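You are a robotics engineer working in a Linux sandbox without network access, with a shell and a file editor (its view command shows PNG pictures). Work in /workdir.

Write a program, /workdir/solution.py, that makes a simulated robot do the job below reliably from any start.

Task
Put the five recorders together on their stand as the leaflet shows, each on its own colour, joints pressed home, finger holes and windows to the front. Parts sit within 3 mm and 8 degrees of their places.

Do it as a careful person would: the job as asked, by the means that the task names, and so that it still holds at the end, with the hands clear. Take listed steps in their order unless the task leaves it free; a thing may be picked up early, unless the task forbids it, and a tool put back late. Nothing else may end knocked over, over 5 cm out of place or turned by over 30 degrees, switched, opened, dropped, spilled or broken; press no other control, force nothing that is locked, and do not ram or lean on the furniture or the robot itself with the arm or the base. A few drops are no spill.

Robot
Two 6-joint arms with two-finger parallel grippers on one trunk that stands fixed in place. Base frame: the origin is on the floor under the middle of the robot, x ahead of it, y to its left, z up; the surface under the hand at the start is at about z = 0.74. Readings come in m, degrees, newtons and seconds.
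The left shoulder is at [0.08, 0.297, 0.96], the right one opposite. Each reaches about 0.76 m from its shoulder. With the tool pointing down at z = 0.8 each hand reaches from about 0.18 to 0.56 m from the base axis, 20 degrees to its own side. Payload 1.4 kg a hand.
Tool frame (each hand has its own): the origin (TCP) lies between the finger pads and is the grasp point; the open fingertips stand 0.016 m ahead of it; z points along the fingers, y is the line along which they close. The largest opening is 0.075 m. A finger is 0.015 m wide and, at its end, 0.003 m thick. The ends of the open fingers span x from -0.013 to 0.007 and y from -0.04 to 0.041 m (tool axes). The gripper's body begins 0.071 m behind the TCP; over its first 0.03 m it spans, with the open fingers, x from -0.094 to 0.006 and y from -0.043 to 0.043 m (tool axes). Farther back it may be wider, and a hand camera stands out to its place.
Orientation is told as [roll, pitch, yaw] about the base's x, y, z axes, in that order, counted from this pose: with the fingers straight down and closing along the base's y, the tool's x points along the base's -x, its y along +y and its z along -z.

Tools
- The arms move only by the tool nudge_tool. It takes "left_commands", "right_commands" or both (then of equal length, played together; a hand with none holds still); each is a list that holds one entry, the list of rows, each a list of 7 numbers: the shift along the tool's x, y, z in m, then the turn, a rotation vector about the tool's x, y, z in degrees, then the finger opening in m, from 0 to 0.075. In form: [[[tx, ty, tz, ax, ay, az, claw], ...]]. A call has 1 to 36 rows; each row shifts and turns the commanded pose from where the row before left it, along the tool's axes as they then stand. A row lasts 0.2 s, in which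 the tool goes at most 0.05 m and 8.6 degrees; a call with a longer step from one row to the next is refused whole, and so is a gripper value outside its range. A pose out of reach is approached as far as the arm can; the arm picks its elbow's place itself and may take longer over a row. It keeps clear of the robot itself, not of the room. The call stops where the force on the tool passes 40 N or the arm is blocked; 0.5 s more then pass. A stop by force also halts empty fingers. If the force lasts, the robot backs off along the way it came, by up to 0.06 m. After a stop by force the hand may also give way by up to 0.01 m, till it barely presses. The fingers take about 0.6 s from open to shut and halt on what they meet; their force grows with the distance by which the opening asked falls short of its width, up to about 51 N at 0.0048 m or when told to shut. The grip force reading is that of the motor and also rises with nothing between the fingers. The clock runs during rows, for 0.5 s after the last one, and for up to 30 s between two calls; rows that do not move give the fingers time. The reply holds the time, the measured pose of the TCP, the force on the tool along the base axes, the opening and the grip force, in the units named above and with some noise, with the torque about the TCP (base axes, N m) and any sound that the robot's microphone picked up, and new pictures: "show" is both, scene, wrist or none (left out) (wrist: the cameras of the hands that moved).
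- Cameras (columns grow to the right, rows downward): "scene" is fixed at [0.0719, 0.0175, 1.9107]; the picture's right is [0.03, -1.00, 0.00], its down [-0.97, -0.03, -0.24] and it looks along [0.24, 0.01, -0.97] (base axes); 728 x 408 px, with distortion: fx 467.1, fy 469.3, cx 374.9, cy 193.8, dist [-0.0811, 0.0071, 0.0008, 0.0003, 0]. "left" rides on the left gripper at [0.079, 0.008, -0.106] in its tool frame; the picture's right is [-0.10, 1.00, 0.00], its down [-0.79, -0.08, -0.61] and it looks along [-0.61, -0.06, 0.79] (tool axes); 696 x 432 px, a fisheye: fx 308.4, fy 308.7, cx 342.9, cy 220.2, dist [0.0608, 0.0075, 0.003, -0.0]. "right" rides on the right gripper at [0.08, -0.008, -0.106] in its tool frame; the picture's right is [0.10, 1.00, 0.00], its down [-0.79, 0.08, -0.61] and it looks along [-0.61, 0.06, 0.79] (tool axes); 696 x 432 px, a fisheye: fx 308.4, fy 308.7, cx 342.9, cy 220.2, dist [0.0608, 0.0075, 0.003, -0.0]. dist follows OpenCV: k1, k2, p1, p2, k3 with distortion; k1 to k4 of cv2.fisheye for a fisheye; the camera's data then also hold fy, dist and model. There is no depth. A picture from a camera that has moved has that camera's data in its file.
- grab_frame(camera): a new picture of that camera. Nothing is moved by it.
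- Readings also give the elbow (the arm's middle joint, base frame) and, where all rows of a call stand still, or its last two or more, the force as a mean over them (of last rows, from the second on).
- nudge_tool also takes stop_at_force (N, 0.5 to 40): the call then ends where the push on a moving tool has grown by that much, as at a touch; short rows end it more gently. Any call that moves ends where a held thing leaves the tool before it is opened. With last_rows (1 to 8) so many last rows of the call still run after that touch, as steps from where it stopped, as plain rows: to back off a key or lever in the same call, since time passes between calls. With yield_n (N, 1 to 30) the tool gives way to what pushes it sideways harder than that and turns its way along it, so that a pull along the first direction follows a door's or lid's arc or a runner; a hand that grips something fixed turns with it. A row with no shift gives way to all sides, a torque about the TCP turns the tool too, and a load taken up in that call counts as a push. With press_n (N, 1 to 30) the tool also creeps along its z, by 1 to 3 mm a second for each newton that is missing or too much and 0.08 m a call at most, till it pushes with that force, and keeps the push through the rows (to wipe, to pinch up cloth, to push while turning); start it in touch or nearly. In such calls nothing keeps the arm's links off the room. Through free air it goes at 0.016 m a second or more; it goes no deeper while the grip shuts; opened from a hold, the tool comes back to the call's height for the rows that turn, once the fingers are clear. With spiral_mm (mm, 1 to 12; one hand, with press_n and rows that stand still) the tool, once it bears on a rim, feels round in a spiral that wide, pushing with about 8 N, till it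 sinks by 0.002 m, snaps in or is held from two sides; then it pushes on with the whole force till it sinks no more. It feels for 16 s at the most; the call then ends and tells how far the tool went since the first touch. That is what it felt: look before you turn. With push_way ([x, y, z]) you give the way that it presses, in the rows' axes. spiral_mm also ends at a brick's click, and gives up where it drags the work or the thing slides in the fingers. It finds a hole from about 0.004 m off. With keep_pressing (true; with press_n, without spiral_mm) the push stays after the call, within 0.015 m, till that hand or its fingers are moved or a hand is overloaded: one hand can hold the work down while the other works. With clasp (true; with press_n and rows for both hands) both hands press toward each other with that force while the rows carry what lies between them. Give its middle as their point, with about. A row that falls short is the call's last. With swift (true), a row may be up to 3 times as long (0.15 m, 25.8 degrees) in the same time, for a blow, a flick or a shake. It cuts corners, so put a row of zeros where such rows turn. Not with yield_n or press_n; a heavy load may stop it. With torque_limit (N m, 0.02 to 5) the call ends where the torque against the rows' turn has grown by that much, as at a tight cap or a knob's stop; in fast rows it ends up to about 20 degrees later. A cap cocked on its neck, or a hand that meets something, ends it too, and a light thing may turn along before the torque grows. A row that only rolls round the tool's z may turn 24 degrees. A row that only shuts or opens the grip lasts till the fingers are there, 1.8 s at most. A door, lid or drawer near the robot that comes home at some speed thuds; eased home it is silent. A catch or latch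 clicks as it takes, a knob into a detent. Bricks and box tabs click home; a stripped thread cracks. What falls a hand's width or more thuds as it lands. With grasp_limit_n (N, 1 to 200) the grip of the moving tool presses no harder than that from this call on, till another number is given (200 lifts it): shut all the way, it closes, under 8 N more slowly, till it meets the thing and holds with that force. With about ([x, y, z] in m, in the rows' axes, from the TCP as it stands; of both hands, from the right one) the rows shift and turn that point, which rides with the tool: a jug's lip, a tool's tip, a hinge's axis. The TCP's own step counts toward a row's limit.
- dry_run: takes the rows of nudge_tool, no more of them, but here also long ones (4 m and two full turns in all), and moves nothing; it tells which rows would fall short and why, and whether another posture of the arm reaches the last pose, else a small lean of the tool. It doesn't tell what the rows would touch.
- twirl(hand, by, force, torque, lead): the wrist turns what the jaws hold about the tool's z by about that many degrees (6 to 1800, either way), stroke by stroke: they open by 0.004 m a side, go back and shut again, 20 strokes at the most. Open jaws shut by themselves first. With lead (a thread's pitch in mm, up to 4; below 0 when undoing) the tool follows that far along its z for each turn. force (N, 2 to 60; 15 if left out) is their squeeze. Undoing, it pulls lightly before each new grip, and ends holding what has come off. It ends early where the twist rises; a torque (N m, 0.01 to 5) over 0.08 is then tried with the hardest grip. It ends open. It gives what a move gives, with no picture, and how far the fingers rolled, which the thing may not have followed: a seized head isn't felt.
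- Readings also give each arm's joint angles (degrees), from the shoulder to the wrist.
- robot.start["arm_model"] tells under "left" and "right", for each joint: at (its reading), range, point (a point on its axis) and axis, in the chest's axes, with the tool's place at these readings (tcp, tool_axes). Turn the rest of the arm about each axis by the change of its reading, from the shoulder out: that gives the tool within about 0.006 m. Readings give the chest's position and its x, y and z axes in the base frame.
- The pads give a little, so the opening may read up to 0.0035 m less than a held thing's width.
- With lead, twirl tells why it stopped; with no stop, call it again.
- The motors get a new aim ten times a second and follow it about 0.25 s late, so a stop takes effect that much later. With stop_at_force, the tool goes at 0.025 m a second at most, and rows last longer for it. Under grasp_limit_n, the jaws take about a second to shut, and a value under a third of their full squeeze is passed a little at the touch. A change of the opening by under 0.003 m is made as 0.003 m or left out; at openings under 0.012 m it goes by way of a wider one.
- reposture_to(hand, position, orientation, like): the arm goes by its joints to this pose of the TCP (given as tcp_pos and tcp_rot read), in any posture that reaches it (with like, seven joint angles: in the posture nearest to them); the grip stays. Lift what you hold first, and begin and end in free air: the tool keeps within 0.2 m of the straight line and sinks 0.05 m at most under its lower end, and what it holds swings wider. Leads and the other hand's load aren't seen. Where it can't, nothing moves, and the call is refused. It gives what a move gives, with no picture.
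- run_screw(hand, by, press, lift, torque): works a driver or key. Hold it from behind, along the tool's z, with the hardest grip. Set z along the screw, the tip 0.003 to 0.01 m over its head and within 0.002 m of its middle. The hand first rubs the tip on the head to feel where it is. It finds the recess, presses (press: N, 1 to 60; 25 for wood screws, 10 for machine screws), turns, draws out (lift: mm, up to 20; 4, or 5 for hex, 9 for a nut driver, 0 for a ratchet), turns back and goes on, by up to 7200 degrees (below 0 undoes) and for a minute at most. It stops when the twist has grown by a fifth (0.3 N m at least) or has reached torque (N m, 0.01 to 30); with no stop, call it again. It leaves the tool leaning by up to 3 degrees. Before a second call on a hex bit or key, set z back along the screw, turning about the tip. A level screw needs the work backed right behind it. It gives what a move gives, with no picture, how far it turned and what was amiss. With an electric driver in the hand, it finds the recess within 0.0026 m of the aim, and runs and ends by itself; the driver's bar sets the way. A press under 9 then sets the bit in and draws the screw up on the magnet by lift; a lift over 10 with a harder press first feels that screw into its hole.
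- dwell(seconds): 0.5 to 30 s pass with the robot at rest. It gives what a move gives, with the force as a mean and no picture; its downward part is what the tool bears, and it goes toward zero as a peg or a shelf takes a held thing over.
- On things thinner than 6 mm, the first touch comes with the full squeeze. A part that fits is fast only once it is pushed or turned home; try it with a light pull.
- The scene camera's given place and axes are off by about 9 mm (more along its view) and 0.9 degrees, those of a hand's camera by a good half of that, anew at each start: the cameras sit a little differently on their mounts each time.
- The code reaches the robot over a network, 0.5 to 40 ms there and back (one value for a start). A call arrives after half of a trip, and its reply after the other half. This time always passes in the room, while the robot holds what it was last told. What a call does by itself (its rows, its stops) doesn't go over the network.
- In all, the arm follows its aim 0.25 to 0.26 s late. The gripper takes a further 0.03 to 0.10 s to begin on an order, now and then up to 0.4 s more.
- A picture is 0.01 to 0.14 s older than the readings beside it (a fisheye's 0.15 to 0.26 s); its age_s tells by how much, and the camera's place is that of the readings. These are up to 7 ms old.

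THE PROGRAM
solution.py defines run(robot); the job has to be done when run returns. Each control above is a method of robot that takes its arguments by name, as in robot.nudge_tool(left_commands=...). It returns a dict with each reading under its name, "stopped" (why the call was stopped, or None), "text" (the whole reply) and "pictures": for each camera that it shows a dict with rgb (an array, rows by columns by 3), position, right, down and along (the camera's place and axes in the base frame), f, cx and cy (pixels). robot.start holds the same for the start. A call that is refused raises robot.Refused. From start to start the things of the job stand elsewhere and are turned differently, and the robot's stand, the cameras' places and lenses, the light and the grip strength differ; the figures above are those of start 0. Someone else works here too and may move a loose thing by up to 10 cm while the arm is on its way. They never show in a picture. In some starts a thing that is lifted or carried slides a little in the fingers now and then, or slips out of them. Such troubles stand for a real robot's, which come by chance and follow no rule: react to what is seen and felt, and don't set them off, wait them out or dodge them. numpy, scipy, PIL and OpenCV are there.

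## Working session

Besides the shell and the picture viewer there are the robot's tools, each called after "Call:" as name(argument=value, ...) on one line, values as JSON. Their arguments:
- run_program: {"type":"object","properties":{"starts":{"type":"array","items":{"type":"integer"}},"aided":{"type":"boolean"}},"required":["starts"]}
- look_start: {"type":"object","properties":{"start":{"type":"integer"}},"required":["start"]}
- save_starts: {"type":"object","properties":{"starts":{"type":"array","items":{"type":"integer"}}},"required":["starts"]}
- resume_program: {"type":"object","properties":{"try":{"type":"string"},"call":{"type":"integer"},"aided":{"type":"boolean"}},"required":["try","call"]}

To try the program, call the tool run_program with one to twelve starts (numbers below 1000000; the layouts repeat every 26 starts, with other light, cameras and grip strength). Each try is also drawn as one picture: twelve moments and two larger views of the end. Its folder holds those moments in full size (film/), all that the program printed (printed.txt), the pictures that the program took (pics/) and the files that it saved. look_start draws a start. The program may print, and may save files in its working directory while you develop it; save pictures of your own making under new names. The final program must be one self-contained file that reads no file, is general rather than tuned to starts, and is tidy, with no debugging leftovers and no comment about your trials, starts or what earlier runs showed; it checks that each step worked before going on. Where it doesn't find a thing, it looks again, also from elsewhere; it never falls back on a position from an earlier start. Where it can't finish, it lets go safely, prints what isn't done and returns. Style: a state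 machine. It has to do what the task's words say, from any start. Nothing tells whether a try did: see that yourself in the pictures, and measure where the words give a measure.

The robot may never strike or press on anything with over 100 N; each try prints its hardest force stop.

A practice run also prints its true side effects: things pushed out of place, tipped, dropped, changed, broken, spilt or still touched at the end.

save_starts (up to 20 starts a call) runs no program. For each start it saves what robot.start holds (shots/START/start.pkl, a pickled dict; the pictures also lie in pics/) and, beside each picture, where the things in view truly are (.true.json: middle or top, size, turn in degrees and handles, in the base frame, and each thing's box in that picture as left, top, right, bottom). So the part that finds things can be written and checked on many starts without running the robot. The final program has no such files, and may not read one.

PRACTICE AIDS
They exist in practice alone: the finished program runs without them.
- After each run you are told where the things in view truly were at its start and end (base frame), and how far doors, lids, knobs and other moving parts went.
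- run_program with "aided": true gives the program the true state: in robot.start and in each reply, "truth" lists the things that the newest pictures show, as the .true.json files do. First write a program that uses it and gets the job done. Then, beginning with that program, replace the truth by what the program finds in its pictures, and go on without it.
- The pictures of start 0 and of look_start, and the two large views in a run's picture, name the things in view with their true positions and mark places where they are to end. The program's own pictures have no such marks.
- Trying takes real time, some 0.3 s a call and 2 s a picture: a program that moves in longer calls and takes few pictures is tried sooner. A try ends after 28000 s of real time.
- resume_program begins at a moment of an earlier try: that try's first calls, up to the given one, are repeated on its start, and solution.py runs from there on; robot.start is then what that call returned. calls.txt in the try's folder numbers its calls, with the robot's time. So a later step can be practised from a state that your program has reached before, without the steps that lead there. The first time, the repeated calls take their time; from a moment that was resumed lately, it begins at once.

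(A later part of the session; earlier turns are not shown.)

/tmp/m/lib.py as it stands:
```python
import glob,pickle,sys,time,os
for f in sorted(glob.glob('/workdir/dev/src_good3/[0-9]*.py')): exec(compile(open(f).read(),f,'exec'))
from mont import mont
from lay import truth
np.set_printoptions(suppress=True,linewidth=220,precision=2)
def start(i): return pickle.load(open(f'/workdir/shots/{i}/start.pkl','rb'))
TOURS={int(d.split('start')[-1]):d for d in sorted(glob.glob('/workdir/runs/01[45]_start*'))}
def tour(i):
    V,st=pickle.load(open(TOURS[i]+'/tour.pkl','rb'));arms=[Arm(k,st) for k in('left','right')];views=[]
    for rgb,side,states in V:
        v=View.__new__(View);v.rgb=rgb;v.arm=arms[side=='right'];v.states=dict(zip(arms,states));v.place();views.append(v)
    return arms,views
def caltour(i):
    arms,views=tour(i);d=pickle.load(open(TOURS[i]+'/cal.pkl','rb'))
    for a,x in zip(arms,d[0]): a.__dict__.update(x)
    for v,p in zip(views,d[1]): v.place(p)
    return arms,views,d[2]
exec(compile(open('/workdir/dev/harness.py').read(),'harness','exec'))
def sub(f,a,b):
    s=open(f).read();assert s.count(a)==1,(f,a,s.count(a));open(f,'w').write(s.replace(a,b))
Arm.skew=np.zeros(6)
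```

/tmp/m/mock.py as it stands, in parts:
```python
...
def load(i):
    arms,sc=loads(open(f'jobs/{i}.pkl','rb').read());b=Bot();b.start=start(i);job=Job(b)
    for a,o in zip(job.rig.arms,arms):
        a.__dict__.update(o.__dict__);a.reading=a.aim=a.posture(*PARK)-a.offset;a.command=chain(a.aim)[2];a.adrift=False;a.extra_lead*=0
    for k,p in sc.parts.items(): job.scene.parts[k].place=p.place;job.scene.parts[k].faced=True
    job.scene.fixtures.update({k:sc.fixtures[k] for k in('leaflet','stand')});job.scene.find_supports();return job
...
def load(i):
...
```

```bash
cd /workdir; for s in 166 167 168 169 171 173; do rm -rf runs/043_start$s/pics runs/043_start$s/film; done; ls runs/043_start170/pics | grep png | head -70 | tr '\n' ' '; sed -n 40,80p runs/043_start170/calls.txt | tr '\n' ';'; cat dev/mont.py dev/c1.py dev/mk.sh; cat dev/harness.py dev/lib.py
```

```text
000_left.png 000_right.png 000_scene.png 005_left.png 005_right.png 007_left.png 007_right.png 010_left.png 010_right.png 012_left.png 012_right.png 015_left.png 015_right.png 017_left.png 017_right.png 020_left.png 020_right.png 023_left.png 023_right.png 025_left.png 025_right.png 028_left.png 028_right.png 030_left.png 030_right.png 033_left.png 033_right.png 035_left.png 035_right.png 038_left.png 038_right.png 041_left.png 041_right.png 044_left.png 044_right.png 046_left.png 046_right.png 049_left.png 049_right.png 051_left.png 051_right.png 054_left.png 054_right.png 057_left.png 057_right.png 061_left.png 067_left.png 071_left.png 077_left.png 081_left.png 083_left.png 089_left.png 094_left.png 094_right.png 100_left.png 100_right.png 107_left.png 111_left.png 113_left.png 121_left.png 125_left.png 127_left.png 134_left.png 138_left.png 138_right.png 141_left.png 141_right.png 148_left.png 151_left.png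 155_right.png 40 80.6 s nudge_tool;41 84.2 s nudge_tool;42 85.0 s nudge_tool;43 89.4 s nudge_tool;44 90.2 s nudge_tool;45 121.7 s nudge_tool;46 126.5 s nudge_tool;47 127.2 s nudge_tool;48 129.2 s nudge_tool;49 131.2 s nudge_tool;50 132.3 s nudge_tool;51 134.1 s nudge_tool;52 134.8 s nudge_tool;53 142.8 s nudge_tool;54 144.1 s nudge_tool;55 144.8 s nudge_tool;56 146.7 s nudge_tool;57 148.2 s nudge_tool;58 149.8 s nudge_tool;59 151.9 s nudge_tool;60 152.7 s nudge_tool;61 158.3 s nudge_tool;62 161.0 s nudge_tool;63 161.8 s nudge_tool;64 167.6 s nudge_tool;65 168.3 s nudge_tool;66 170.3 s nudge_tool;67 172.1 s nudge_tool;68 173.6 s nudge_tool;69 175.4 s nudge_tool;70 176.1 s nudge_tool;71 184.0 s nudge_tool;72 185.9 s nudge_tool;73 191.8 s nudge_tool;74 192.6 s nudge_tool;75 194.5 s nudge_tool;76 196.5 s nudge_tool;77 198.4 s nudge_tool;78 200.4 s nudge_tool;79 201.2 s nudge_tool;80 203.3 s nudge_tool;import sys,cv2,numpy as np
def mont(ims,cols,out='/workdir/dev/a.png'):
    h=max(i.shape[0] for i in ims);w=max(i.shape[1] for i in ims)
    ims=[cv2.copyMakeBorder(i,0,h-i.shape[0],0,w-i.shape[1],0) for i in ims]
    while len(ims)%cols: ims.append(ims[0]*0)
    cv2.imwrite(out,np.vstack([np.hstack(ims[j:j+cols]) for j in range(0,len(ims),cols)]))
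if __name__=='__main__':
    cols=int(sys.argv[1]);sc=float(sys.argv[2]);ims=[]
    for f in sys.argv[3:]:
        im=cv2.resize(cv2.imread(f),None,fx=sc,fy=sc,interpolation=cv2.INTER_AREA if sc<1 else cv2.INTER_CUBIC);cv2.putText(im,f.split('/')[-1][:-4],(5,16),0,.5,(0,255,255),1);ims.append(im)
    mont(ims,cols)
from lib import *
import json
from types import SimpleNamespace as NS
def rawview(run,name,gains=None):
    d=json.load(open(f'/workdir/runs/{run}/pics/{name}.json'));rgb=cv2.imread(f'/workdir/runs/{run}/pics/{name}.png')[...,::-1].copy()
    v=View.__new__(View);v.rgb=rgb;v.black=np.percentile(cv2.blur(rgb,(5,5))[::4,::4],3,axis=(0,1))
    v.pose=frame(d['position'],Rotation.from_matrix(np.column_stack([d[k] for k in('right','down','along')])).as_matrix());v.eye=v.pose[:3,3]
    v.lens=np.array([d['f'],d['fy'],d['cx']-1,d['cy'],*d['dist'][:3]]);v.free=np.full(rgb.shape[:2],9,np.float32);v.tools={}
    v.arm=NS(gains=np.ones(3,np.float32) if gains is None else gains);return v
if __name__=='__main__':
  run='040_start118'
  v=rawview(run,'616_left');logs=np.log(6.+v.rgb[20:200,150:280].reshape(-1,3));g=np.exp(TABLE_TINT-np.median(logs-logs[:,1:2],axis=0)).astype(np.float32)
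  for n in ['607_left','614_left','616_left','621_left','624_left','630_left','632_left','642_left','645_left','647_left','654_left','800_left']:
    v=rawview(run,n,g);print(n,mm(v.eye),v.pose[:3,2],'az from stand',np.degrees(np.arctan2(v.eye[1]-.05,v.eye[0]-.4)).round())
  from scipy.optimize import least_squares
  for n,a,b in [('607_left',(340,122),(347,260)),('614_left',(337,118),(346,258)),('616_left',(338,60),(343,152)),('621_left',(340,88),(345,216)),('642_left',(341,68),(347,162))]:
    v=rawview(run,n,g);sh=Shape('head',False)
    r=least_squares(lambda p:np.r_[v.pixels(p+.008*Z)-a,v.pixels(p+.088*Z)-b],v.eye+.15*v.pose[:3,2]-.05*Z)
    az=np.arctan2(*(v.eye-r.x)[1::-1])
    for s0 in (-60,-45,-25,25,45,60):
        p=Part('brown','head',sh,frame(r.x,turn(2,az+s0*DEG)),faced=True)
        s=fit({p:loose(p,.007,.007,.05)},[v],(),.008)[0];s=fit({p:loose(p,.007,.007,.05)},[v],(),.004)[0]
        s1=wrap(yaw(p.pose)-az)/DEG
        if s0<0 and n!='607_left':continue
        q=face(p,[v],[],faintly=True)
        print(n,s0,f'sup {s:.2f} outline {s1:.0f} face {q} {wrap(yaw(p.pose)-az)/DEG:.0f} faced {p.faced} world {yaw(p.pose)/DEG:.0f} az {az/DEG:.0f}')
# usage: mk.sh 'extra python line(s)'
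cd /workdir; cat src/[0-9]*.py dev/harness.py > solution.py; printf '%s\n' "$@" >> solution.py; python dev/names.py solution.py


# ================= development harness =================
import pickle, io, os, time, hashlib, weakref, traceback, sys
np.set_printoptions(suppress=True, linewidth=250, precision=1)
RESUME = None; STOP = lambda job, state: False; PREP = lambda job, state: state
_ids = {}
import zlib
_SH = {}
def shape_of(k):
    if k not in _SH: _SH[k] = Shape(*k)
    return _SH[k]
class _P(pickle.Pickler):
    def persistent_id(s, o):
        if isinstance(o, type) and globals().get(o.__name__) is o and o.__module__ == __name__: return ('c', o.__name__)
        if isinstance(o, Spy): return ('r', 0)
        if isinstance(o, Shape): return ('s', min(((k, m) for k in KINDS for m in (False, True)), key=lambda k: abs(shape_of(k).length - o.length) + abs(shape_of(k).radius - o.radius)))
        if isinstance(o, np.ndarray) and o.size > 200000 and o.ndim == 3:
            if id(o) not in _ids or _ids[id(o)][0]() is not o:
                h = os.path.basename(STORE) + '/' + hashlib.md5(o.tobytes()).hexdigest()[:12]; _ids[id(o)] = (weakref.ref(o), h); os.makedirs(STORE, exist_ok=True)
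                cv2.imwrite(f'/workdir/store/{h}.jpg', o[..., ::-1], [cv2.IMWRITE_JPEG_QUALITY, 98, cv2.IMWRITE_JPEG_SAMPLING_FACTOR, cv2.IMWRITE_JPEG_SAMPLING_FACTOR_444])
            return ('j', _ids[id(o)][1])
STORE = '/workdir/store/' + time.strftime('%d%H')
View.__getstate__ = lambda s: {k: v for k, v in s.__dict__.items() if k != 'free'}
Scene.__getstate__ = lambda s: dict(s.__dict__, table_spots=s.table_spots.round(4).astype(np.float32))
def _lazy(s, k):
    if k != 'free': raise AttributeError(k)
    tools = s.tools; s.place(s.pose); s.tools = tools; return s.free
View.__getattr__ = _lazy
class _U(pickle.Unpickler):
    def persistent_load(s, p):
        return globals()[p[1]] if p[0] == 'c' else None if p[0] in 'ra' else shape_of(p[1]) if p[0] == 's' else cv2.imread(f'/workdir/store/{p[1]}.jpg')[..., ::-1].copy()
def dumps(o):
    b = io.BytesIO(); _P(b).dump(o); return zlib.compress(b.getvalue(), 1)
def loads(b): return _U(io.BytesIO(zlib.decompress(b) if b[0] == 0x78 else b)).load()
def records(run, name='states'):
    f = open(f'/workdir/runs/{run}/{name}.pkl', 'rb')
    while True:
        try: yield pickle.load(f)
        except Exception: return
def load_state(run, call):
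    n, name, b = [r for r in records(run) if r[0] == call or call == r[1] or call is None][0 if call is not None else -1]
    return n, name, loads(b)
def log(*a):
    if SPY: print(SPY[0].n, *a, file=SPY[0].file, flush=True)
    elif LOUD: print(*a)
SPY = []; LOUD = []
class Spy:
    def __init__(s, robot):
        s.robot, s.n, s.start, s.Refused, s.truth = robot, 0, robot.start, robot.Refused, {}
        s.file = open('log.txt', 'w'); SPY.append(s); s.wait = 0
    def __getattr__(s, name):
        def call(**kw):
            t = time.time()
            try: rep = getattr(s.robot, name)(**kw)
            except s.robot.Refused as e: log('REFUSED', name, str(e)[:200]); raise
            s.n += 1; s.wait += time.time() - t; s.rep = rep
            for t in rep.pop('truth', None) or []: s.truth[t['name'].replace(' recorder', '')] = dict(t, n=s.n)
            odd = [(k[:90], v) for k, v in rep.items() if v is not None and not k.startswith(('left_', 'right_', 'chest', 'text', 'pict', 'clock', 'stops so')) and 'allow' not in k]
            if odd: log('  reply', odd)
            pickle.dump((s.n, name, {k: v for k, v in rep.items() if k not in ('pictures', 'text')}, s.truth, [k for k in kw if 'comm' in k]), open('calls.pkl', 'ab'))
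            return rep
        return call
def told(part):
    t = SPY[0].truth.get(str(part))
    return '' if not t or t['n'] < SPY[0].n else f"[{part.kind} {np.multiply(t['centre'], 1e3).round().astype(int)} y{(t['yaw'] + 90 + 180) % 360 - 180:.0f} t{t['tilt']:.0f}]"
_step, _look = Job.step, Rig.look
def look(s, *arms):
    views = _look(s, *arms)
    pickle.dump((SPY[0].n, SPY[0].state, dumps((SPY[0].job, views)), SPY[0].truth), open('looks.pkl', 'ab')); return views
def step(job, state):
    spy = SPY[0]; spy.state = state.__name__
    pickle.dump((spy.n, state.__name__, dumps(job)), open('states.pkl', 'ab'))
    part = getattr(job, 'part', None)
    log(state.__name__.upper(), part, *([told(part), told(job.scene.mate(part))] if part else []))
    if STOP(job, state.__name__) or os.path.exists('/workdir/STOP'): return None
    return _step(job, state)
def run(robot):
    cv2.setNumThreads(1); Job.step, Rig.look = step, look
    spy = Spy(robot); t = time.time()
    if RESUME and robot.start["clock"] > 1:
        spy.n, name, job = load_state(*RESUME); job.rig.robot = spy; state = getattr(job, name)
    else: job = Job(spy); state = PREP(job, job.calibrate)
    spy.job = job
    import builtins; globals()['print'] = lambda *a, **k: builtins.print(*a, **k) if k else log('PRINT', *a)
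    try: job.run(state)
    except Exception: log(traceback.format_exc()); builtins.print(traceback.format_exc()[-150:])
    builtins.print('calls', spy.n, 'real', int(time.time() - t), 'wait', int(spy.wait), 'cpu', int(time.process_time()), 'MB', __import__('resource').getrusage(0).ru_maxrss >> 10)
def mm(v): return (np.asarray(v) * 1e3).round(1)
def tell(m):
    p = m.part; g = m.grasp; lean = np.degrees(np.arctan2(-g[2, 0], -g[2, 2])); sk = np.degrees(np.arcsin(g[2, 1])); ro = np.degrees(np.arcsin((p.pose @ g)[2, 1]))
    return m.arm.side[0].upper() + f'{lean:.0f}/{g[2,3]/p.shape.length:.2f}' + (f'(sk{sk:.0f},ro{ro:.0f},sh{np.hypot(*g[:2,3])*1e3:.0f})' if abs(sk) > 5 or abs(ro) > 8 else '') + ('!' if m.last else 's' if m.target.mate else 't' if m.target.pose[2, 2] > .9 else 'l') + f' c{m.cost:.1f}'
def hook(owner, name, after):
    f = getattr(owner, name) if owner else globals()[name]
    def g(*a, **k):
        t = time.process_time(); r = f(*a, **k); after(r, time.process_time() - t, *a); return r
    setattr(owner, name, g) if owner else globals().update({name: g})
hook(Planner, 'plan', lambda r, t, *a: log('  plan', r and tell(r), f'{t:.1f}s'))
hook(Room, 'route', lambda r, t, *a: (not r or t > 1) and log('  route', r and len(r), f'{t:.1f}s'))
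hook(Rig, 'jaws', lambda r, t, s, arm, w: w or log('  width', mm(arm.width)))
hook(Rig, 'trim', lambda r, t, s, arm, tip, goal: log('  trim', mm(arm.landing(tip, goal[2])[0] - goal)[:2], 'h', mm(carry(arm.tool, tip)[2] - goal[2])))
hook(Rig, 'push', lambda r, t, s, arm, tool, F, *a: log('  push', F, 'drift', mm((arm.tool - tool)[:3, 3]), told(SPY[0].job.part), told(SPY[0].job.move.target.mate)))
_fit, _face = fit, face
def fit(slacks, views, others=(), reach=0.004):
    who = sys._getframe(1).f_code.co_name; who = sys._getframe(2).f_code.co_name if who == 'glimpse' else who; old = [p.pose for p in slacks]; r = _fit(slacks, views, others, reach)
    if who == 'sight' or who == 'gauge' and (reach < .005 or r[0] > sys._getframe(1).f_locals['enough']) or who == 'gone' and r[0] < .35:
        log('  ' + who, *[f'{p if who == "gone" else p.kind} {s:.2f} d{mm(p.point(0) - o[:3, 3])} r{distance(p.pose, o)[1] / DEG:.1f}' for p, s, o in zip(slacks, r, old)])
    return r
def face(part, views, others, *a, **k):
    old = part.pose; r = _face(part, views, others, *a, **k)
    if part.kind != 'seat' and sys._getframe(1).f_code.co_name != 'survey': log('  face', part.kind, 'seen' if r else 'kept' if part.faced else 'guess', f'{yaw(inverse(old) @ part.pose) / DEG:+.0f} ->{wrap(yaw(part.pose) - np.pi) / DEG:.1f}', SPY and told(part))
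    return r
def by_colour(*colours):
    def prep(job, state):
        job.agenda = [([job.scene.parts[c, k]], job.plan) for c in colours for k in KINDS[1:]]; return state
    return prep
def let_fall(plan):
    """plan: {(part name, state name)}: the harness opens the fingers there once, to practise the recovery."""
    for name in {s for _, s in plan}:
        def wrapped(job, f=getattr(Job, name), name=name):
            if (str(job.part), name) in plan and job.part.holder:
                plan.remove((str(job.part), name)); log('PRINT let fall', job.part, name)
                job.rig.jaws(job.move.arm, .05); job.rig.jaws(job.move.arm, 0.); raise Hitch('the held thing left the tool')
            return f(job)
        wrapped.__name__ = name; setattr(Job, name, wrapped)
import glob,pickle,sys,time,os
for f in sorted(glob.glob('/workdir/src/[0-9]*.py')): exec(compile(open(f).read(),f,'exec'))
from mont import mont
from lay import truth
np.set_printoptions(suppress=True,linewidth=220,precision=2)
def start(i): return pickle.load(open(f'/workdir/shots/{i}/start.pkl','rb'))
TOURS={int(d.split('start')[-1]):d for d in sorted(glob.glob('/workdir/runs/01[45]_start*'))}
def tour(i):
    V,st=pickle.load(open(TOURS[i]+'/tour.pkl','rb'));arms=[Arm(k,st) for k in('left','right')];views=[]
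    for rgb,side,states in V:
        v=View.__new__(View);v.rgb=rgb;v.arm=arms[side=='right'];v.states=dict(zip(arms,states));v.place();views.append(v)
    return arms,views
def caltour(i):
    arms,views=tour(i);d=pickle.load(open(TOURS[i]+'/cal.pkl','rb'))
    for a,x in zip(arms,d[0]): a.__dict__.update(x)
    for v,p in zip(views,d[1]): v.place(p)
    return arms,views,d[2]
exec(compile(open('/workdir/dev/harness.py').read(),'harness','exec'))
def sub(f,a,b):
    s=open(f).read();assert s.count(a)==1,(f,a,s.count(a));open(f,'w').write(s.replace(a,b))
Arm.skew=np.zeros(6)
```

View /workdir/runs/043_start170/film.png

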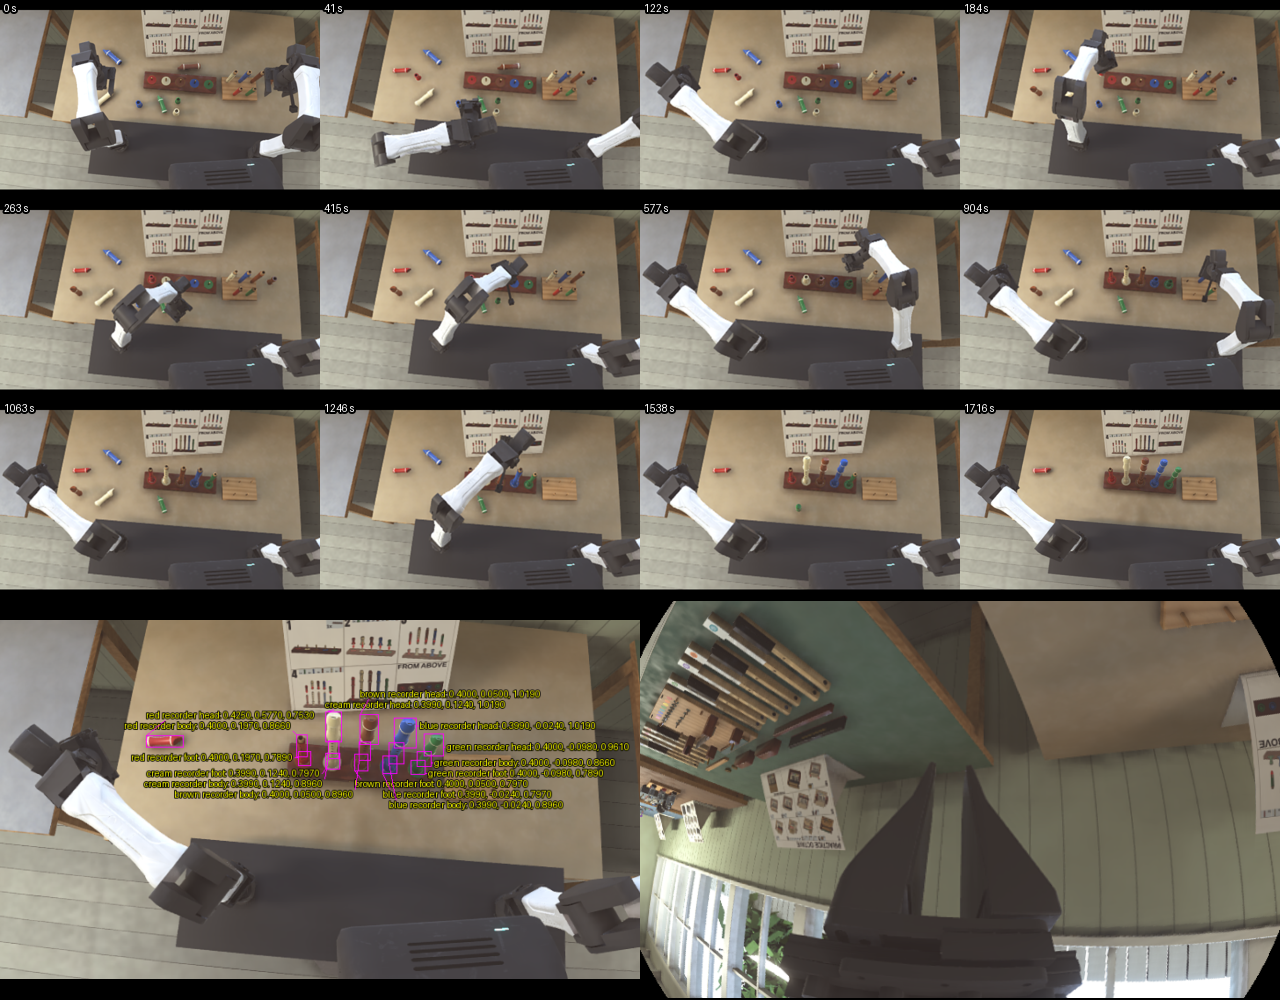

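```bash
cd /workdir/dev && cat > f1.py <<'E'
import json,glob,numpy as np,sys
run=sys.argv[1]
T={int(l.split()[0]):float(l.split()[1]) for l in open(f'/workdir/runs/{run}/calls.txt')}
out=[]
for f in sorted(glob.glob(f'/workdir/runs/{run}/pics/*.json')):
    n=f.split('/')[-1][:-5]
    if 'scene' in n or 'true' in n or int(n[:3])<45: continue
    d=json.load(open(f));p=np.array(d['position']);a=np.array(d['along'])
    q=p+a*(0.76-p[2])/a[2] if a[2]<-.3 else p+a*.15
    out.append(f"{n[:5]}({q[0]*100:.0f},{q[1]*100:.0f})")
print(' '.join(out))
print([(n,round(T[n]-T[n-1])) for n in T if n>1 and T[n]-T[n-1]>12])
E
python f1.py 043_start170; cat ../src/60_plan.py
```

```text
046_l(56,24) 046_r(56,-24) 049_l(51,9) 049_r(51,-9) 051_l(83,22) 051_r(90,-22) 054_l(51,9) 054_r(51,-9) 057_l(26,57) 057_r(27,-57) 061_l(48,2) 067_l(49,-1) 071_l(29,57) 077_l(30,54) 081_l(22,60) 083_l(36,64) 089_l(37,60) 094_l(34,-5) 094_r(48,12) 100_l(35,-2) 100_r(48,12) 107_l(35,-0) 111_l(36,21) 113_l(41,-4) 121_l(35,-1) 125_l(38,15) 127_l(8,-9) 134_l(10,-7) 138_l(26,-19) 138_r(48,4) 141_l(28,-17) 141_r(48,4) 148_l(28,-14) 151_l(37,12) 155_r(40,-53) 160_r(41,-51) 165_l(39,12) 165_r(45,21) 168_l(39,12) 168_r(44,19) 174_l(35,17) 174_r(26,17) 179_l(35,17) 179_r(27,15) 186_r(28,14) 190_l(36,-0) 192_l(27,-21) 201_l(55,19) 203_l(43,-24) 213_l(26,-18) 216_l(36,-3) 219_l(36,39) 224_l(35,37) 227_l(67,-28) 227_r(33,-7) 231_l(65,-27) 231_r(33,-7) 235_l(65,-28) 235_r(33,-7) 241_l(62,-23) 245_r(34,22) 250_r(33,17) 253_l(37,1) 253_r(62,-13) 259_l(37,1) 259_r(60,-12) 265_r(59,-12) 269_r(44,-7) 272_l(48,-39) 279_l(63,-14) 284_l(35,-12) 286_l(45,-37) 293_l(55,-33) 298_l(36,-13) 300_l(34,-23) 306_l(36,-26) 310_l(40,18) 310_r(36,14) 317_l(41,18) 317_r(36,14) 322_l(40,18) 322_r(30,21) 331_l(40,21) 334_l(36,14) 336_l(40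,-19) 341_l(44,-21) 345_l(42,11) 345_r(37,6) 349_l(41,11) 349_r(37,6) 354_l(41,10) 354_r(35,7) 356_l(41,11) 356_r(35,7) 368_l(38,12) 371_r(53,3) 376_r(54,5) 379_l(31,5) 379_r(67,43) 385_l(31,5) 385_r(63,45) 390_l(68,7) 390_r(61,40) 400_r(65,47) 402_r(74,-33) 410_r(76,-34) 413_l(32,8) 413_r(85,-8) 420_l(32,8) 420_r(81,-7) 425_l(41,10) 425_r(77,-6) 427_l(41,10) 427_r(77,-8) 438_r(83,-9) 440_r(65,-12) 445_r(65,-11) 448_l(35,-0) 448_r(79,-9) 461_l(35,-0) 461_r(77,-9) 466_l(49,-3) 466_r(73,-9) 476_r(80,-10) 480_l(31,39) 483_l(44,30) 486_l(57,54) 489_l(19,59) 492_l(35,50) 497_l(32,52) 500_l(45,49) 505_l(45,43) 508_l(49,55) 510_l(44,49) 515_l(46,46) 519_l(42,12) 519_r(42,-3) 524_l(41,12) 524_r(42,-3) 526_l(41,12) 526_r(42,-3) 529_l(42,12) 529_r(42,-3) 539_l(38,11) 541_l(28,58) 547_l(31,58) 550_l(42,4) 550_r(39,-0) 554_l(42,4) 554_r(39,-0) 556_l(134,-18) 556_r(39,-0) 567_l(39,4) 569_l(36,3) 578_l(37,3) 581_l(54,45) 587_l(52,43) 589_l(30,58) 595_l(32,56) 597_l(31,55) 602_l(29,58) 605_l(30,59) 610_l(30,55) 613_l(24,65) 615_l(27,59) 620_l(31,58) 625_l(41,-3) 625_r(45,-7) 629_l(41,-3) 629_r(45,-7) 631_l(42,-3) 631_r(45,-7) 640_l(37,-3) 643_r(31,15) 650_r(29,14) 652_r(25,-5) 657_r(24,-3) 659_r(24,-2) 665_r(24,-6) 667_r(25,16) 672_r(24,11) 676_l(40,24) 679_l(32,23) 682_r(16,33) 691_r(31,31) 695_l(32,21) 697_l(25,17) 704_l(26,13) 707_l(41,-11) 707_r(42,-15) 712_l(41,-11) 712_r(42,-15) 717_l(42,-11) 717_r(42,-15) 719_l(42,-11) 719_r(42,-15) 728_l(37,-11) 732_l(86,32) 735_l(36,12) 738_l(36,8) 741_r(35,3) 745_l(32,11) 748_r(35,-7) 751_r(60,-32) 754_l(36,-4)
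[(45, 32), (696, 13)]


# ------------------------------------------------------------------ planning

TURNS = np.arange(36) * 10 * DEG
LEANS = np.r_[-140:-70:10, -70:-45:5, -45:30:15, 30:80:5, 80:141:10] * DEG
GRIP_SHARES = {"foot": (0.85,), "body": (0.52, 0.66, 0.8), "head": (0.27, 0.38, 0.55, 0.72)}
STOPOVER = {"foot": 0.0, "body": 0.6, "head": np.inf}             # cost of letting go of a part on its mate
STANDOFF = 0.055                                                  # from where the hand looks before it takes hold
HEADROOM = 0.02                                                   # over the height at which a part comes free
PRESS = 30.0                                                      # N that a posture must be able to give
BLIND = 6.0                                                       # cost of joining a head whose window is not sure
AWKWARD = 1.15                                                    # cost from which a loose part is hard to take
LEAST_GAP = np.select([ARM_RADII < 0.0035, ARM_GROUPS < 2, ARM_GROUPS < 5], [0.0, 0.002, 0.003], 0.008)


@dataclass(eq=False)
class Station:
    """Where a part can be set down."""
    pose: np.ndarray
    cost: float = 0.0                 # of using it as a stop on the way
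    depth: float = 0.0                # how far the part sinks onto a peg or into a joint
    mate: Part = None
    graze: float = 0.0                # by how much the least gaps may be cut


@dataclass(eq=False)
class Move:
    """One spell in one hand."""
    part: Part
    arm: Arm
    grasp: np.ndarray                 # the tool's pose in the part's axes
    opening: float
    source: Station
    target: Station
    last: bool                        # whether it leaves the part in its place, facing front
    cost: float                       # of this and all later moves of the part


def grasps_of(part, shares, leans, skews, shorts):
    """Tool poses in a part's axes: so far up it, leaning along it, askew to it and short of its axis."""
    share, lean, skew, short = np.array(list(itertools.product(shares, leans, skews, shorts))).T
    axes = turn(0, skew) @ hand_axes(0.0, lean)
    tools = frame(np.outer(share * part.shape.length, Z), axes) @ frame(np.outer(-short, Z))
    bulk = HAND[HAND_SIDE == 0]
    return tools[(part.solid.distance(carry(part.pose @ tools, bulk[:, :3])) - bulk[:, 3]).min(1) > 0.004]


class Planner:
    """Finds the cheapest chain of grasps that brings a part to its place."""

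    def __init__(self, scene, arms, part, shunned=(), to_come=()):
        self.scene, self.arms, self.part, self.shunned = scene, arms, part, shunned
        self.rooms = [Room(scene, arm, without=[part]) for arm in arms]
        self.later_rooms = [Room(scene, arm, without=[part], to_come=to_come) for arm in arms]
        mate = scene.mate(part)
        stopover = 0.0 if part.joined else STOPOVER[part.kind]
        self.goal = Station(scene.due_pose(part), stopover, mate.shape.length - mate.shape.nest, mate)
        peg = scene.fixtures.get(f"peg of the {part}")
        on_peg = peg is not None and peg.distance(part.point(0)) < 0.005
        self.source = Station(part.pose, depth=self.goal.depth if scene.seated(part) else BOARD_PEG * on_peg)
        short = 0.0 if part.upright else max(0.0185 - part.point(0.6)[2] + part.bottom, 0.0)
        self.use(grasps_of(part, GRIP_SHARES[part.kind], LEANS, [0.0], [short]))

    def use(self, tools):
        """Takes these grasps, each in all turns round the part, as those to choose from."""
        self.grasps = frame(rotation=turn(2, TURNS)) @ tools[:, None]
        self.heights, self.leans = tools[:, 2, 3], np.arctan2(-tools[:, 2, 0], -tools[:, 2, 2])
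        self.skews, self.shorts = np.abs(tools[:, 2, 1]), np.linalg.norm(tools[:, :2, 3], axis=1)
        play = np.clip(0.024 - 2 * self.shorts, 0.012 if self.part.holder else 0.004, 0.018) + 0.035 * self.skews
        self.openings = 2 * self.part.shape.radius + play

    def costs(self, station, rooms):
        """What speaks against each grasp, for each arm, with the part at a station."""
        tools, costs = station.pose @ self.grasps, []
        for room in rooms:
            cost = np.where((tools[..., 2, 2] < 0.2) & (np.abs(tools[..., 2, 1]) < 0.7), 0.0, np.inf)
            for poses, least in [(tools, LEAST_GAP), (tools @ frame(-STANDOFF / 2 * Z), LEAST_GAP),
                                 (tools @ frame(-STANDOFF * Z), LEAST_GAP + 0.004),
                                 (frame((station.depth + HEADROOM) * Z) @ tools, LEAST_GAP + 0.002)]:
                able = np.nonzero(np.isfinite(cost))
                angles = room.arm.solve(poses[able])
                more = room.cost(angles, self.openings[able[0]], least - station.graze, least + 0.014)
                cost[able] = np.maximum(cost[able], more)
            able = np.nonzero(np.isfinite(cost))
            if len(able[0]) and PLATE.distance(station.pose[:3, 3]) < 0.25:
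                cost[able] += self.plate_cost(room.arm, station, tools[able])
            if len(able[0]) and station.mate and not self.part.joined:
                cost[able] += self.joining_cost(room.arm, station, tools[able], self.leans[able[0]])
            for arm, tool in self.shunned:
                unlike = (((tools - tool) * [1, 1, 1, 12]) ** 2).sum((-1, -2))
                cost += 0.7 * np.exp(-unlike / 0.3) * (arm is room.arm)
            costs.append(cost)
        return np.array(costs) + self.wobble(station)[:, None]

    def wobble(self, station):
        """A cost for grasps that hold the part unsteadily or show little of it to the camera."""
        cost = self.skews + 4 * self.skews ** 2 + 100 * np.maximum(self.shorts - 0.005, 0)
        if station.pose[2, 2] < 0.9:
            return 0.5 * cost + 0.3 * np.abs(self.heights / self.part.shape.length - 0.45)
        cost += 0.4 * (self.leans < 0) + 0.3 * (self.leans < 20 * DEG) + np.where(self.skews > 0.2, 9, 0)
        if self.part.kind == "head":
            to_ring = 0.7 * self.part.shape.length - self.heights
            on_ring = to_ring * (np.sin(self.leans) - 0.9 * np.cos(self.leans)) < 0.019
            cost += (on_ring & (self.leans > 0) | (to_ring < 0.01)) * (0.8 if station.mate else 0.1)
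        return cost

    def plate_cost(self, arm, station, tools):
        """A cost for poses in which the base plate hides the part, or from which the robot holds back.

        It reckons with open fingers, at the place that its motors tell.
        """
        eyes = carry(tools @ frame(-STANDOFF * Z), arm.mount[:3, 3])
        balls = carry(frame(arm.shoulder) @ inverse(arm.base), arm.balls(arm.reading_at(arm.solve(tools)), WIDEST))
        gaps = (PLATE.distance(balls) - ARM_RADII - 0.008 * (ARM_GROUPS < 2)).min(-1)
        hidden = ~over_plate(eyes, carry(station.pose, 0.3 * self.part.shape.length * Z))
        return np.maximum(1 - gaps / 0.012, 0) ** 2 + 1.5 * hidden

    def joining_cost(self, arm, station, tools, leans):
        """A cost for postures in which the part's lower end is hard to see, to steer or to press."""
        angles = arm.solve(tools)
        rates = arm.rates(angles, np.broadcast_to(station.pose[:3, 3], (len(angles), 3)))
        cost = shortfall(np.linalg.svd(rates[..., [1, 3, 4]])[1][:, -1], 0.025, 0.1)
        beyond = carry(inverse(tools @ arm.mount), station.pose[:3, 3] - 0.02 * Z)
        cost += 0.6 * (np.abs(fisheye(beyond, arm.lens)[:, 1] - 100) > 92)
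        if self.part.kind != "foot":
            cost += shortfall(joint_margin(arm.aim_to_push(angles, -PRESS * Z)), 2 * DEG, 8 * DEG)
            cost += 0.5 * np.sin(leans) ** 4
        return cost

    def table_stations(self):
        """Free places on the table on which the part can stand, and those on which it can lie."""
        part, spots = self.part, self.scene.table_spots
        solids = [solid for solid in self.rooms[0].solids if solid is not self.scene.fixtures["table"]]
        clear = np.min([solid.distance(spots + z * Z) for solid in solids for z in (0.012, 0.06)], axis=0)
        handy = np.min([np.abs(np.linalg.norm((spots - arm.shoulder)[:, :2], axis=1) - 0.38) for arm in self.arms], 0)
        merit = np.minimum(clear, 0.11) - 0.2 * handy - 0.06 * np.linalg.norm(spots - part.point(0.5), axis=1)
        merit[clear < 0.04] = -np.inf
        standing, lying = [], []
        while np.isfinite(merit.max()) and len(standing) < 9:
            best = merit.argmax()
            cost = 1.5 * (part.kind == "body") + shortfall(clear[best], 0.03, 0.07)
            standing.append(Station(frame(spots[best]), cost + 0.1))
            if abs(part.pose[2, 2]) < 0.4 and clear[best] > part.shape.length / 2 + 0.015 and len(lying) < 24:
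                level = turn(0, np.pi / 2) @ turn(2, np.arctan2(part.pose[2, 0], part.pose[2, 1]))
                middles = frame(spots[best] + part.shape.radius * Z, turn(2, AROUND[::6]) @ level)
                lying += [Station(pose, 0.3) for pose in middles @ frame(-part.shape.length / 2 * Z)]
            merit[np.linalg.norm(spots - spots[best], axis=1) < 0.09] = -np.inf
        return standing, lying

    def add_makeshift_grasps(self):
        """Adds the best of the shallow and skewed grasps that will do to bring a part nearer."""
        part, usual, leans = self.part, self.grasps[:, 0], np.r_[35:66:5, 115:146:5] * DEG
        if part.upright:
            self.use(grasps_of(part, GRIP_SHARES[part.kind], np.arange(50, 80, 2) * DEG, [0.0], (0.005, 0.009)))
        else:
            self.use(grasps_of(part, (0.13, 0.3, 0.5, 0.62, 0.72, 0.8), np.r_[leans, -leans],
                               np.arange(-30, 31, 15) * DEG, (0.002, 0.006, 0.01)))
        if self.costs(self.source, self.rooms).min() > 1.5 * AWKWARD:
            self.source.graze = 0.002
        ranks = np.argsort(self.costs(self.source, self.rooms).min((0, 2)))
        self.use(np.concatenate([usual, self.grasps[ranks[:12], 0]]))

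    def taking(self):
        """What speaks against each grasp as the first one."""
        if self.part.holder:
            self.use(np.concatenate([self.grasps[:, 0], inverse(self.part.place)[None]]))
            cost = np.full((len(self.arms),) + self.grasps.shape[:2], np.inf)
            cost[self.arms.index(self.part.holder), -1, 0] = 0
            return cost
        if not self.scene.seated(self.part) and self.costs(self.source, self.rooms).min() > AWKWARD:
            self.add_makeshift_grasps()
        return self.costs(self.source, self.rooms)

    def plan(self, to_table=False):
        """The first move of the cheapest chain, or None."""
        taking = self.taking()
        costs = {self.goal: self.costs(self.goal, self.later_rooms)}
        if self.part.upright and not self.part.holder and not self.scene.seated(self.part):
            costs[self.source] = self.costs(self.source, self.later_rooms)
        move = self.search(taking, costs, to_table)
        if np.isfinite(taking.min()) and not self.part.joined and not self.scene.cover(self.part):
            for stations, enough in zip(self.table_stations(), (2.2, 6.0)):
                if move.cost > enough:
                    costs.update({station: self.costs(station, self.later_rooms) for station in stations})
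                    move = self.search(taking, costs, to_table)
        return move if np.isfinite(move.cost) else None

    def plan_to_let_go(self):
        """A move that only brings the held part down on the table, as nearly flat or upright as may be."""
        part, arm, opening = self.part, self.part.holder, self.openings[0]
        spots = np.array([station.pose[:3, 3] for station in self.table_stations()[0]])
        axes = hand_axes(*DICE.uniform([-2, 0, -2], [2, 1.5, 2], (500, 3)).T) @ part.place[:3, :3]
        lows = (part.shape.rings @ axes[:, 2].T).min((0, 1))
        poses = frame(spots[:, None] - np.c_[axes[:, :2, 2] * part.shape.length / 2, lows], axes).reshape(-1, 4, 4)
        cost = 10 * np.abs(np.sin(2 * np.arccos(poses[:, 2, 2]))) + 10 * (poses[:, 2, 2] < -0.5)
        for back in (0, STANDOFF):
            angles = arm.solve(poses @ inverse(part.place) @ frame(-back * Z))
            cost += self.rooms[self.arms.index(arm)].cost(angles, opening, LEAST_GAP, AMPLE)
        return Move(part, arm, inverse(part.place), opening, self.source, Station(poses[cost.argmin()]), False, np.inf)

    def blindness(self, pose):
        """A cost for taking a head to its goal from a pose in which its window is hard to see, or may roll away."""
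        if self.part.kind != "head" or self.part.joined:
            return 0.0
        return max(pose[0, 0], 0) if pose[2, 2] > 0.9 else BLIND

    def search(self, taking, costs, to_table):
        """Works back from the goal to what it costs to finish from each grasp; picks the first move by that."""
        part, last = self.part, costs[self.goal]
        stops = [(replace(station, pose=station.pose @ frame(rotation=turn(2, angle))), np.roll(cost, -step, -1))
                 for station, cost in costs.items() if np.isfinite(cost.min() + station.cost)
                 for step, angle in enumerate(TURNS if station.pose[2, 2] > 0.9 else [0.0])]
        options = []
        for _ in range(3):
            onward = np.min([cost for _, cost in options], axis=0, initial=np.inf)
            rests = [(cost + np.minimum(onward, last + self.blindness(stop.pose))).min() for stop, cost in stops]
            options = [(stop, cost + stop.cost + 1 + rest) for (stop, cost), rest in zip(stops, rests)]
        options.append((self.goal, last + BLIND * (part.kind == "head" and not (part.sure or part.joined))))
        options = [(stop, taking + cost + (np.inf if to_table and stop.mate else 0)) for stop, cost in options]
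        target, cost = min(options, key=lambda option: option[1].min())
        side, row, step = np.unravel_index(cost.argmin(), cost.shape)
        return Move(part, self.arms[side], self.grasps[row, step], self.openings[row], self.source, target,
                    target is self.goal, cost.min())
```

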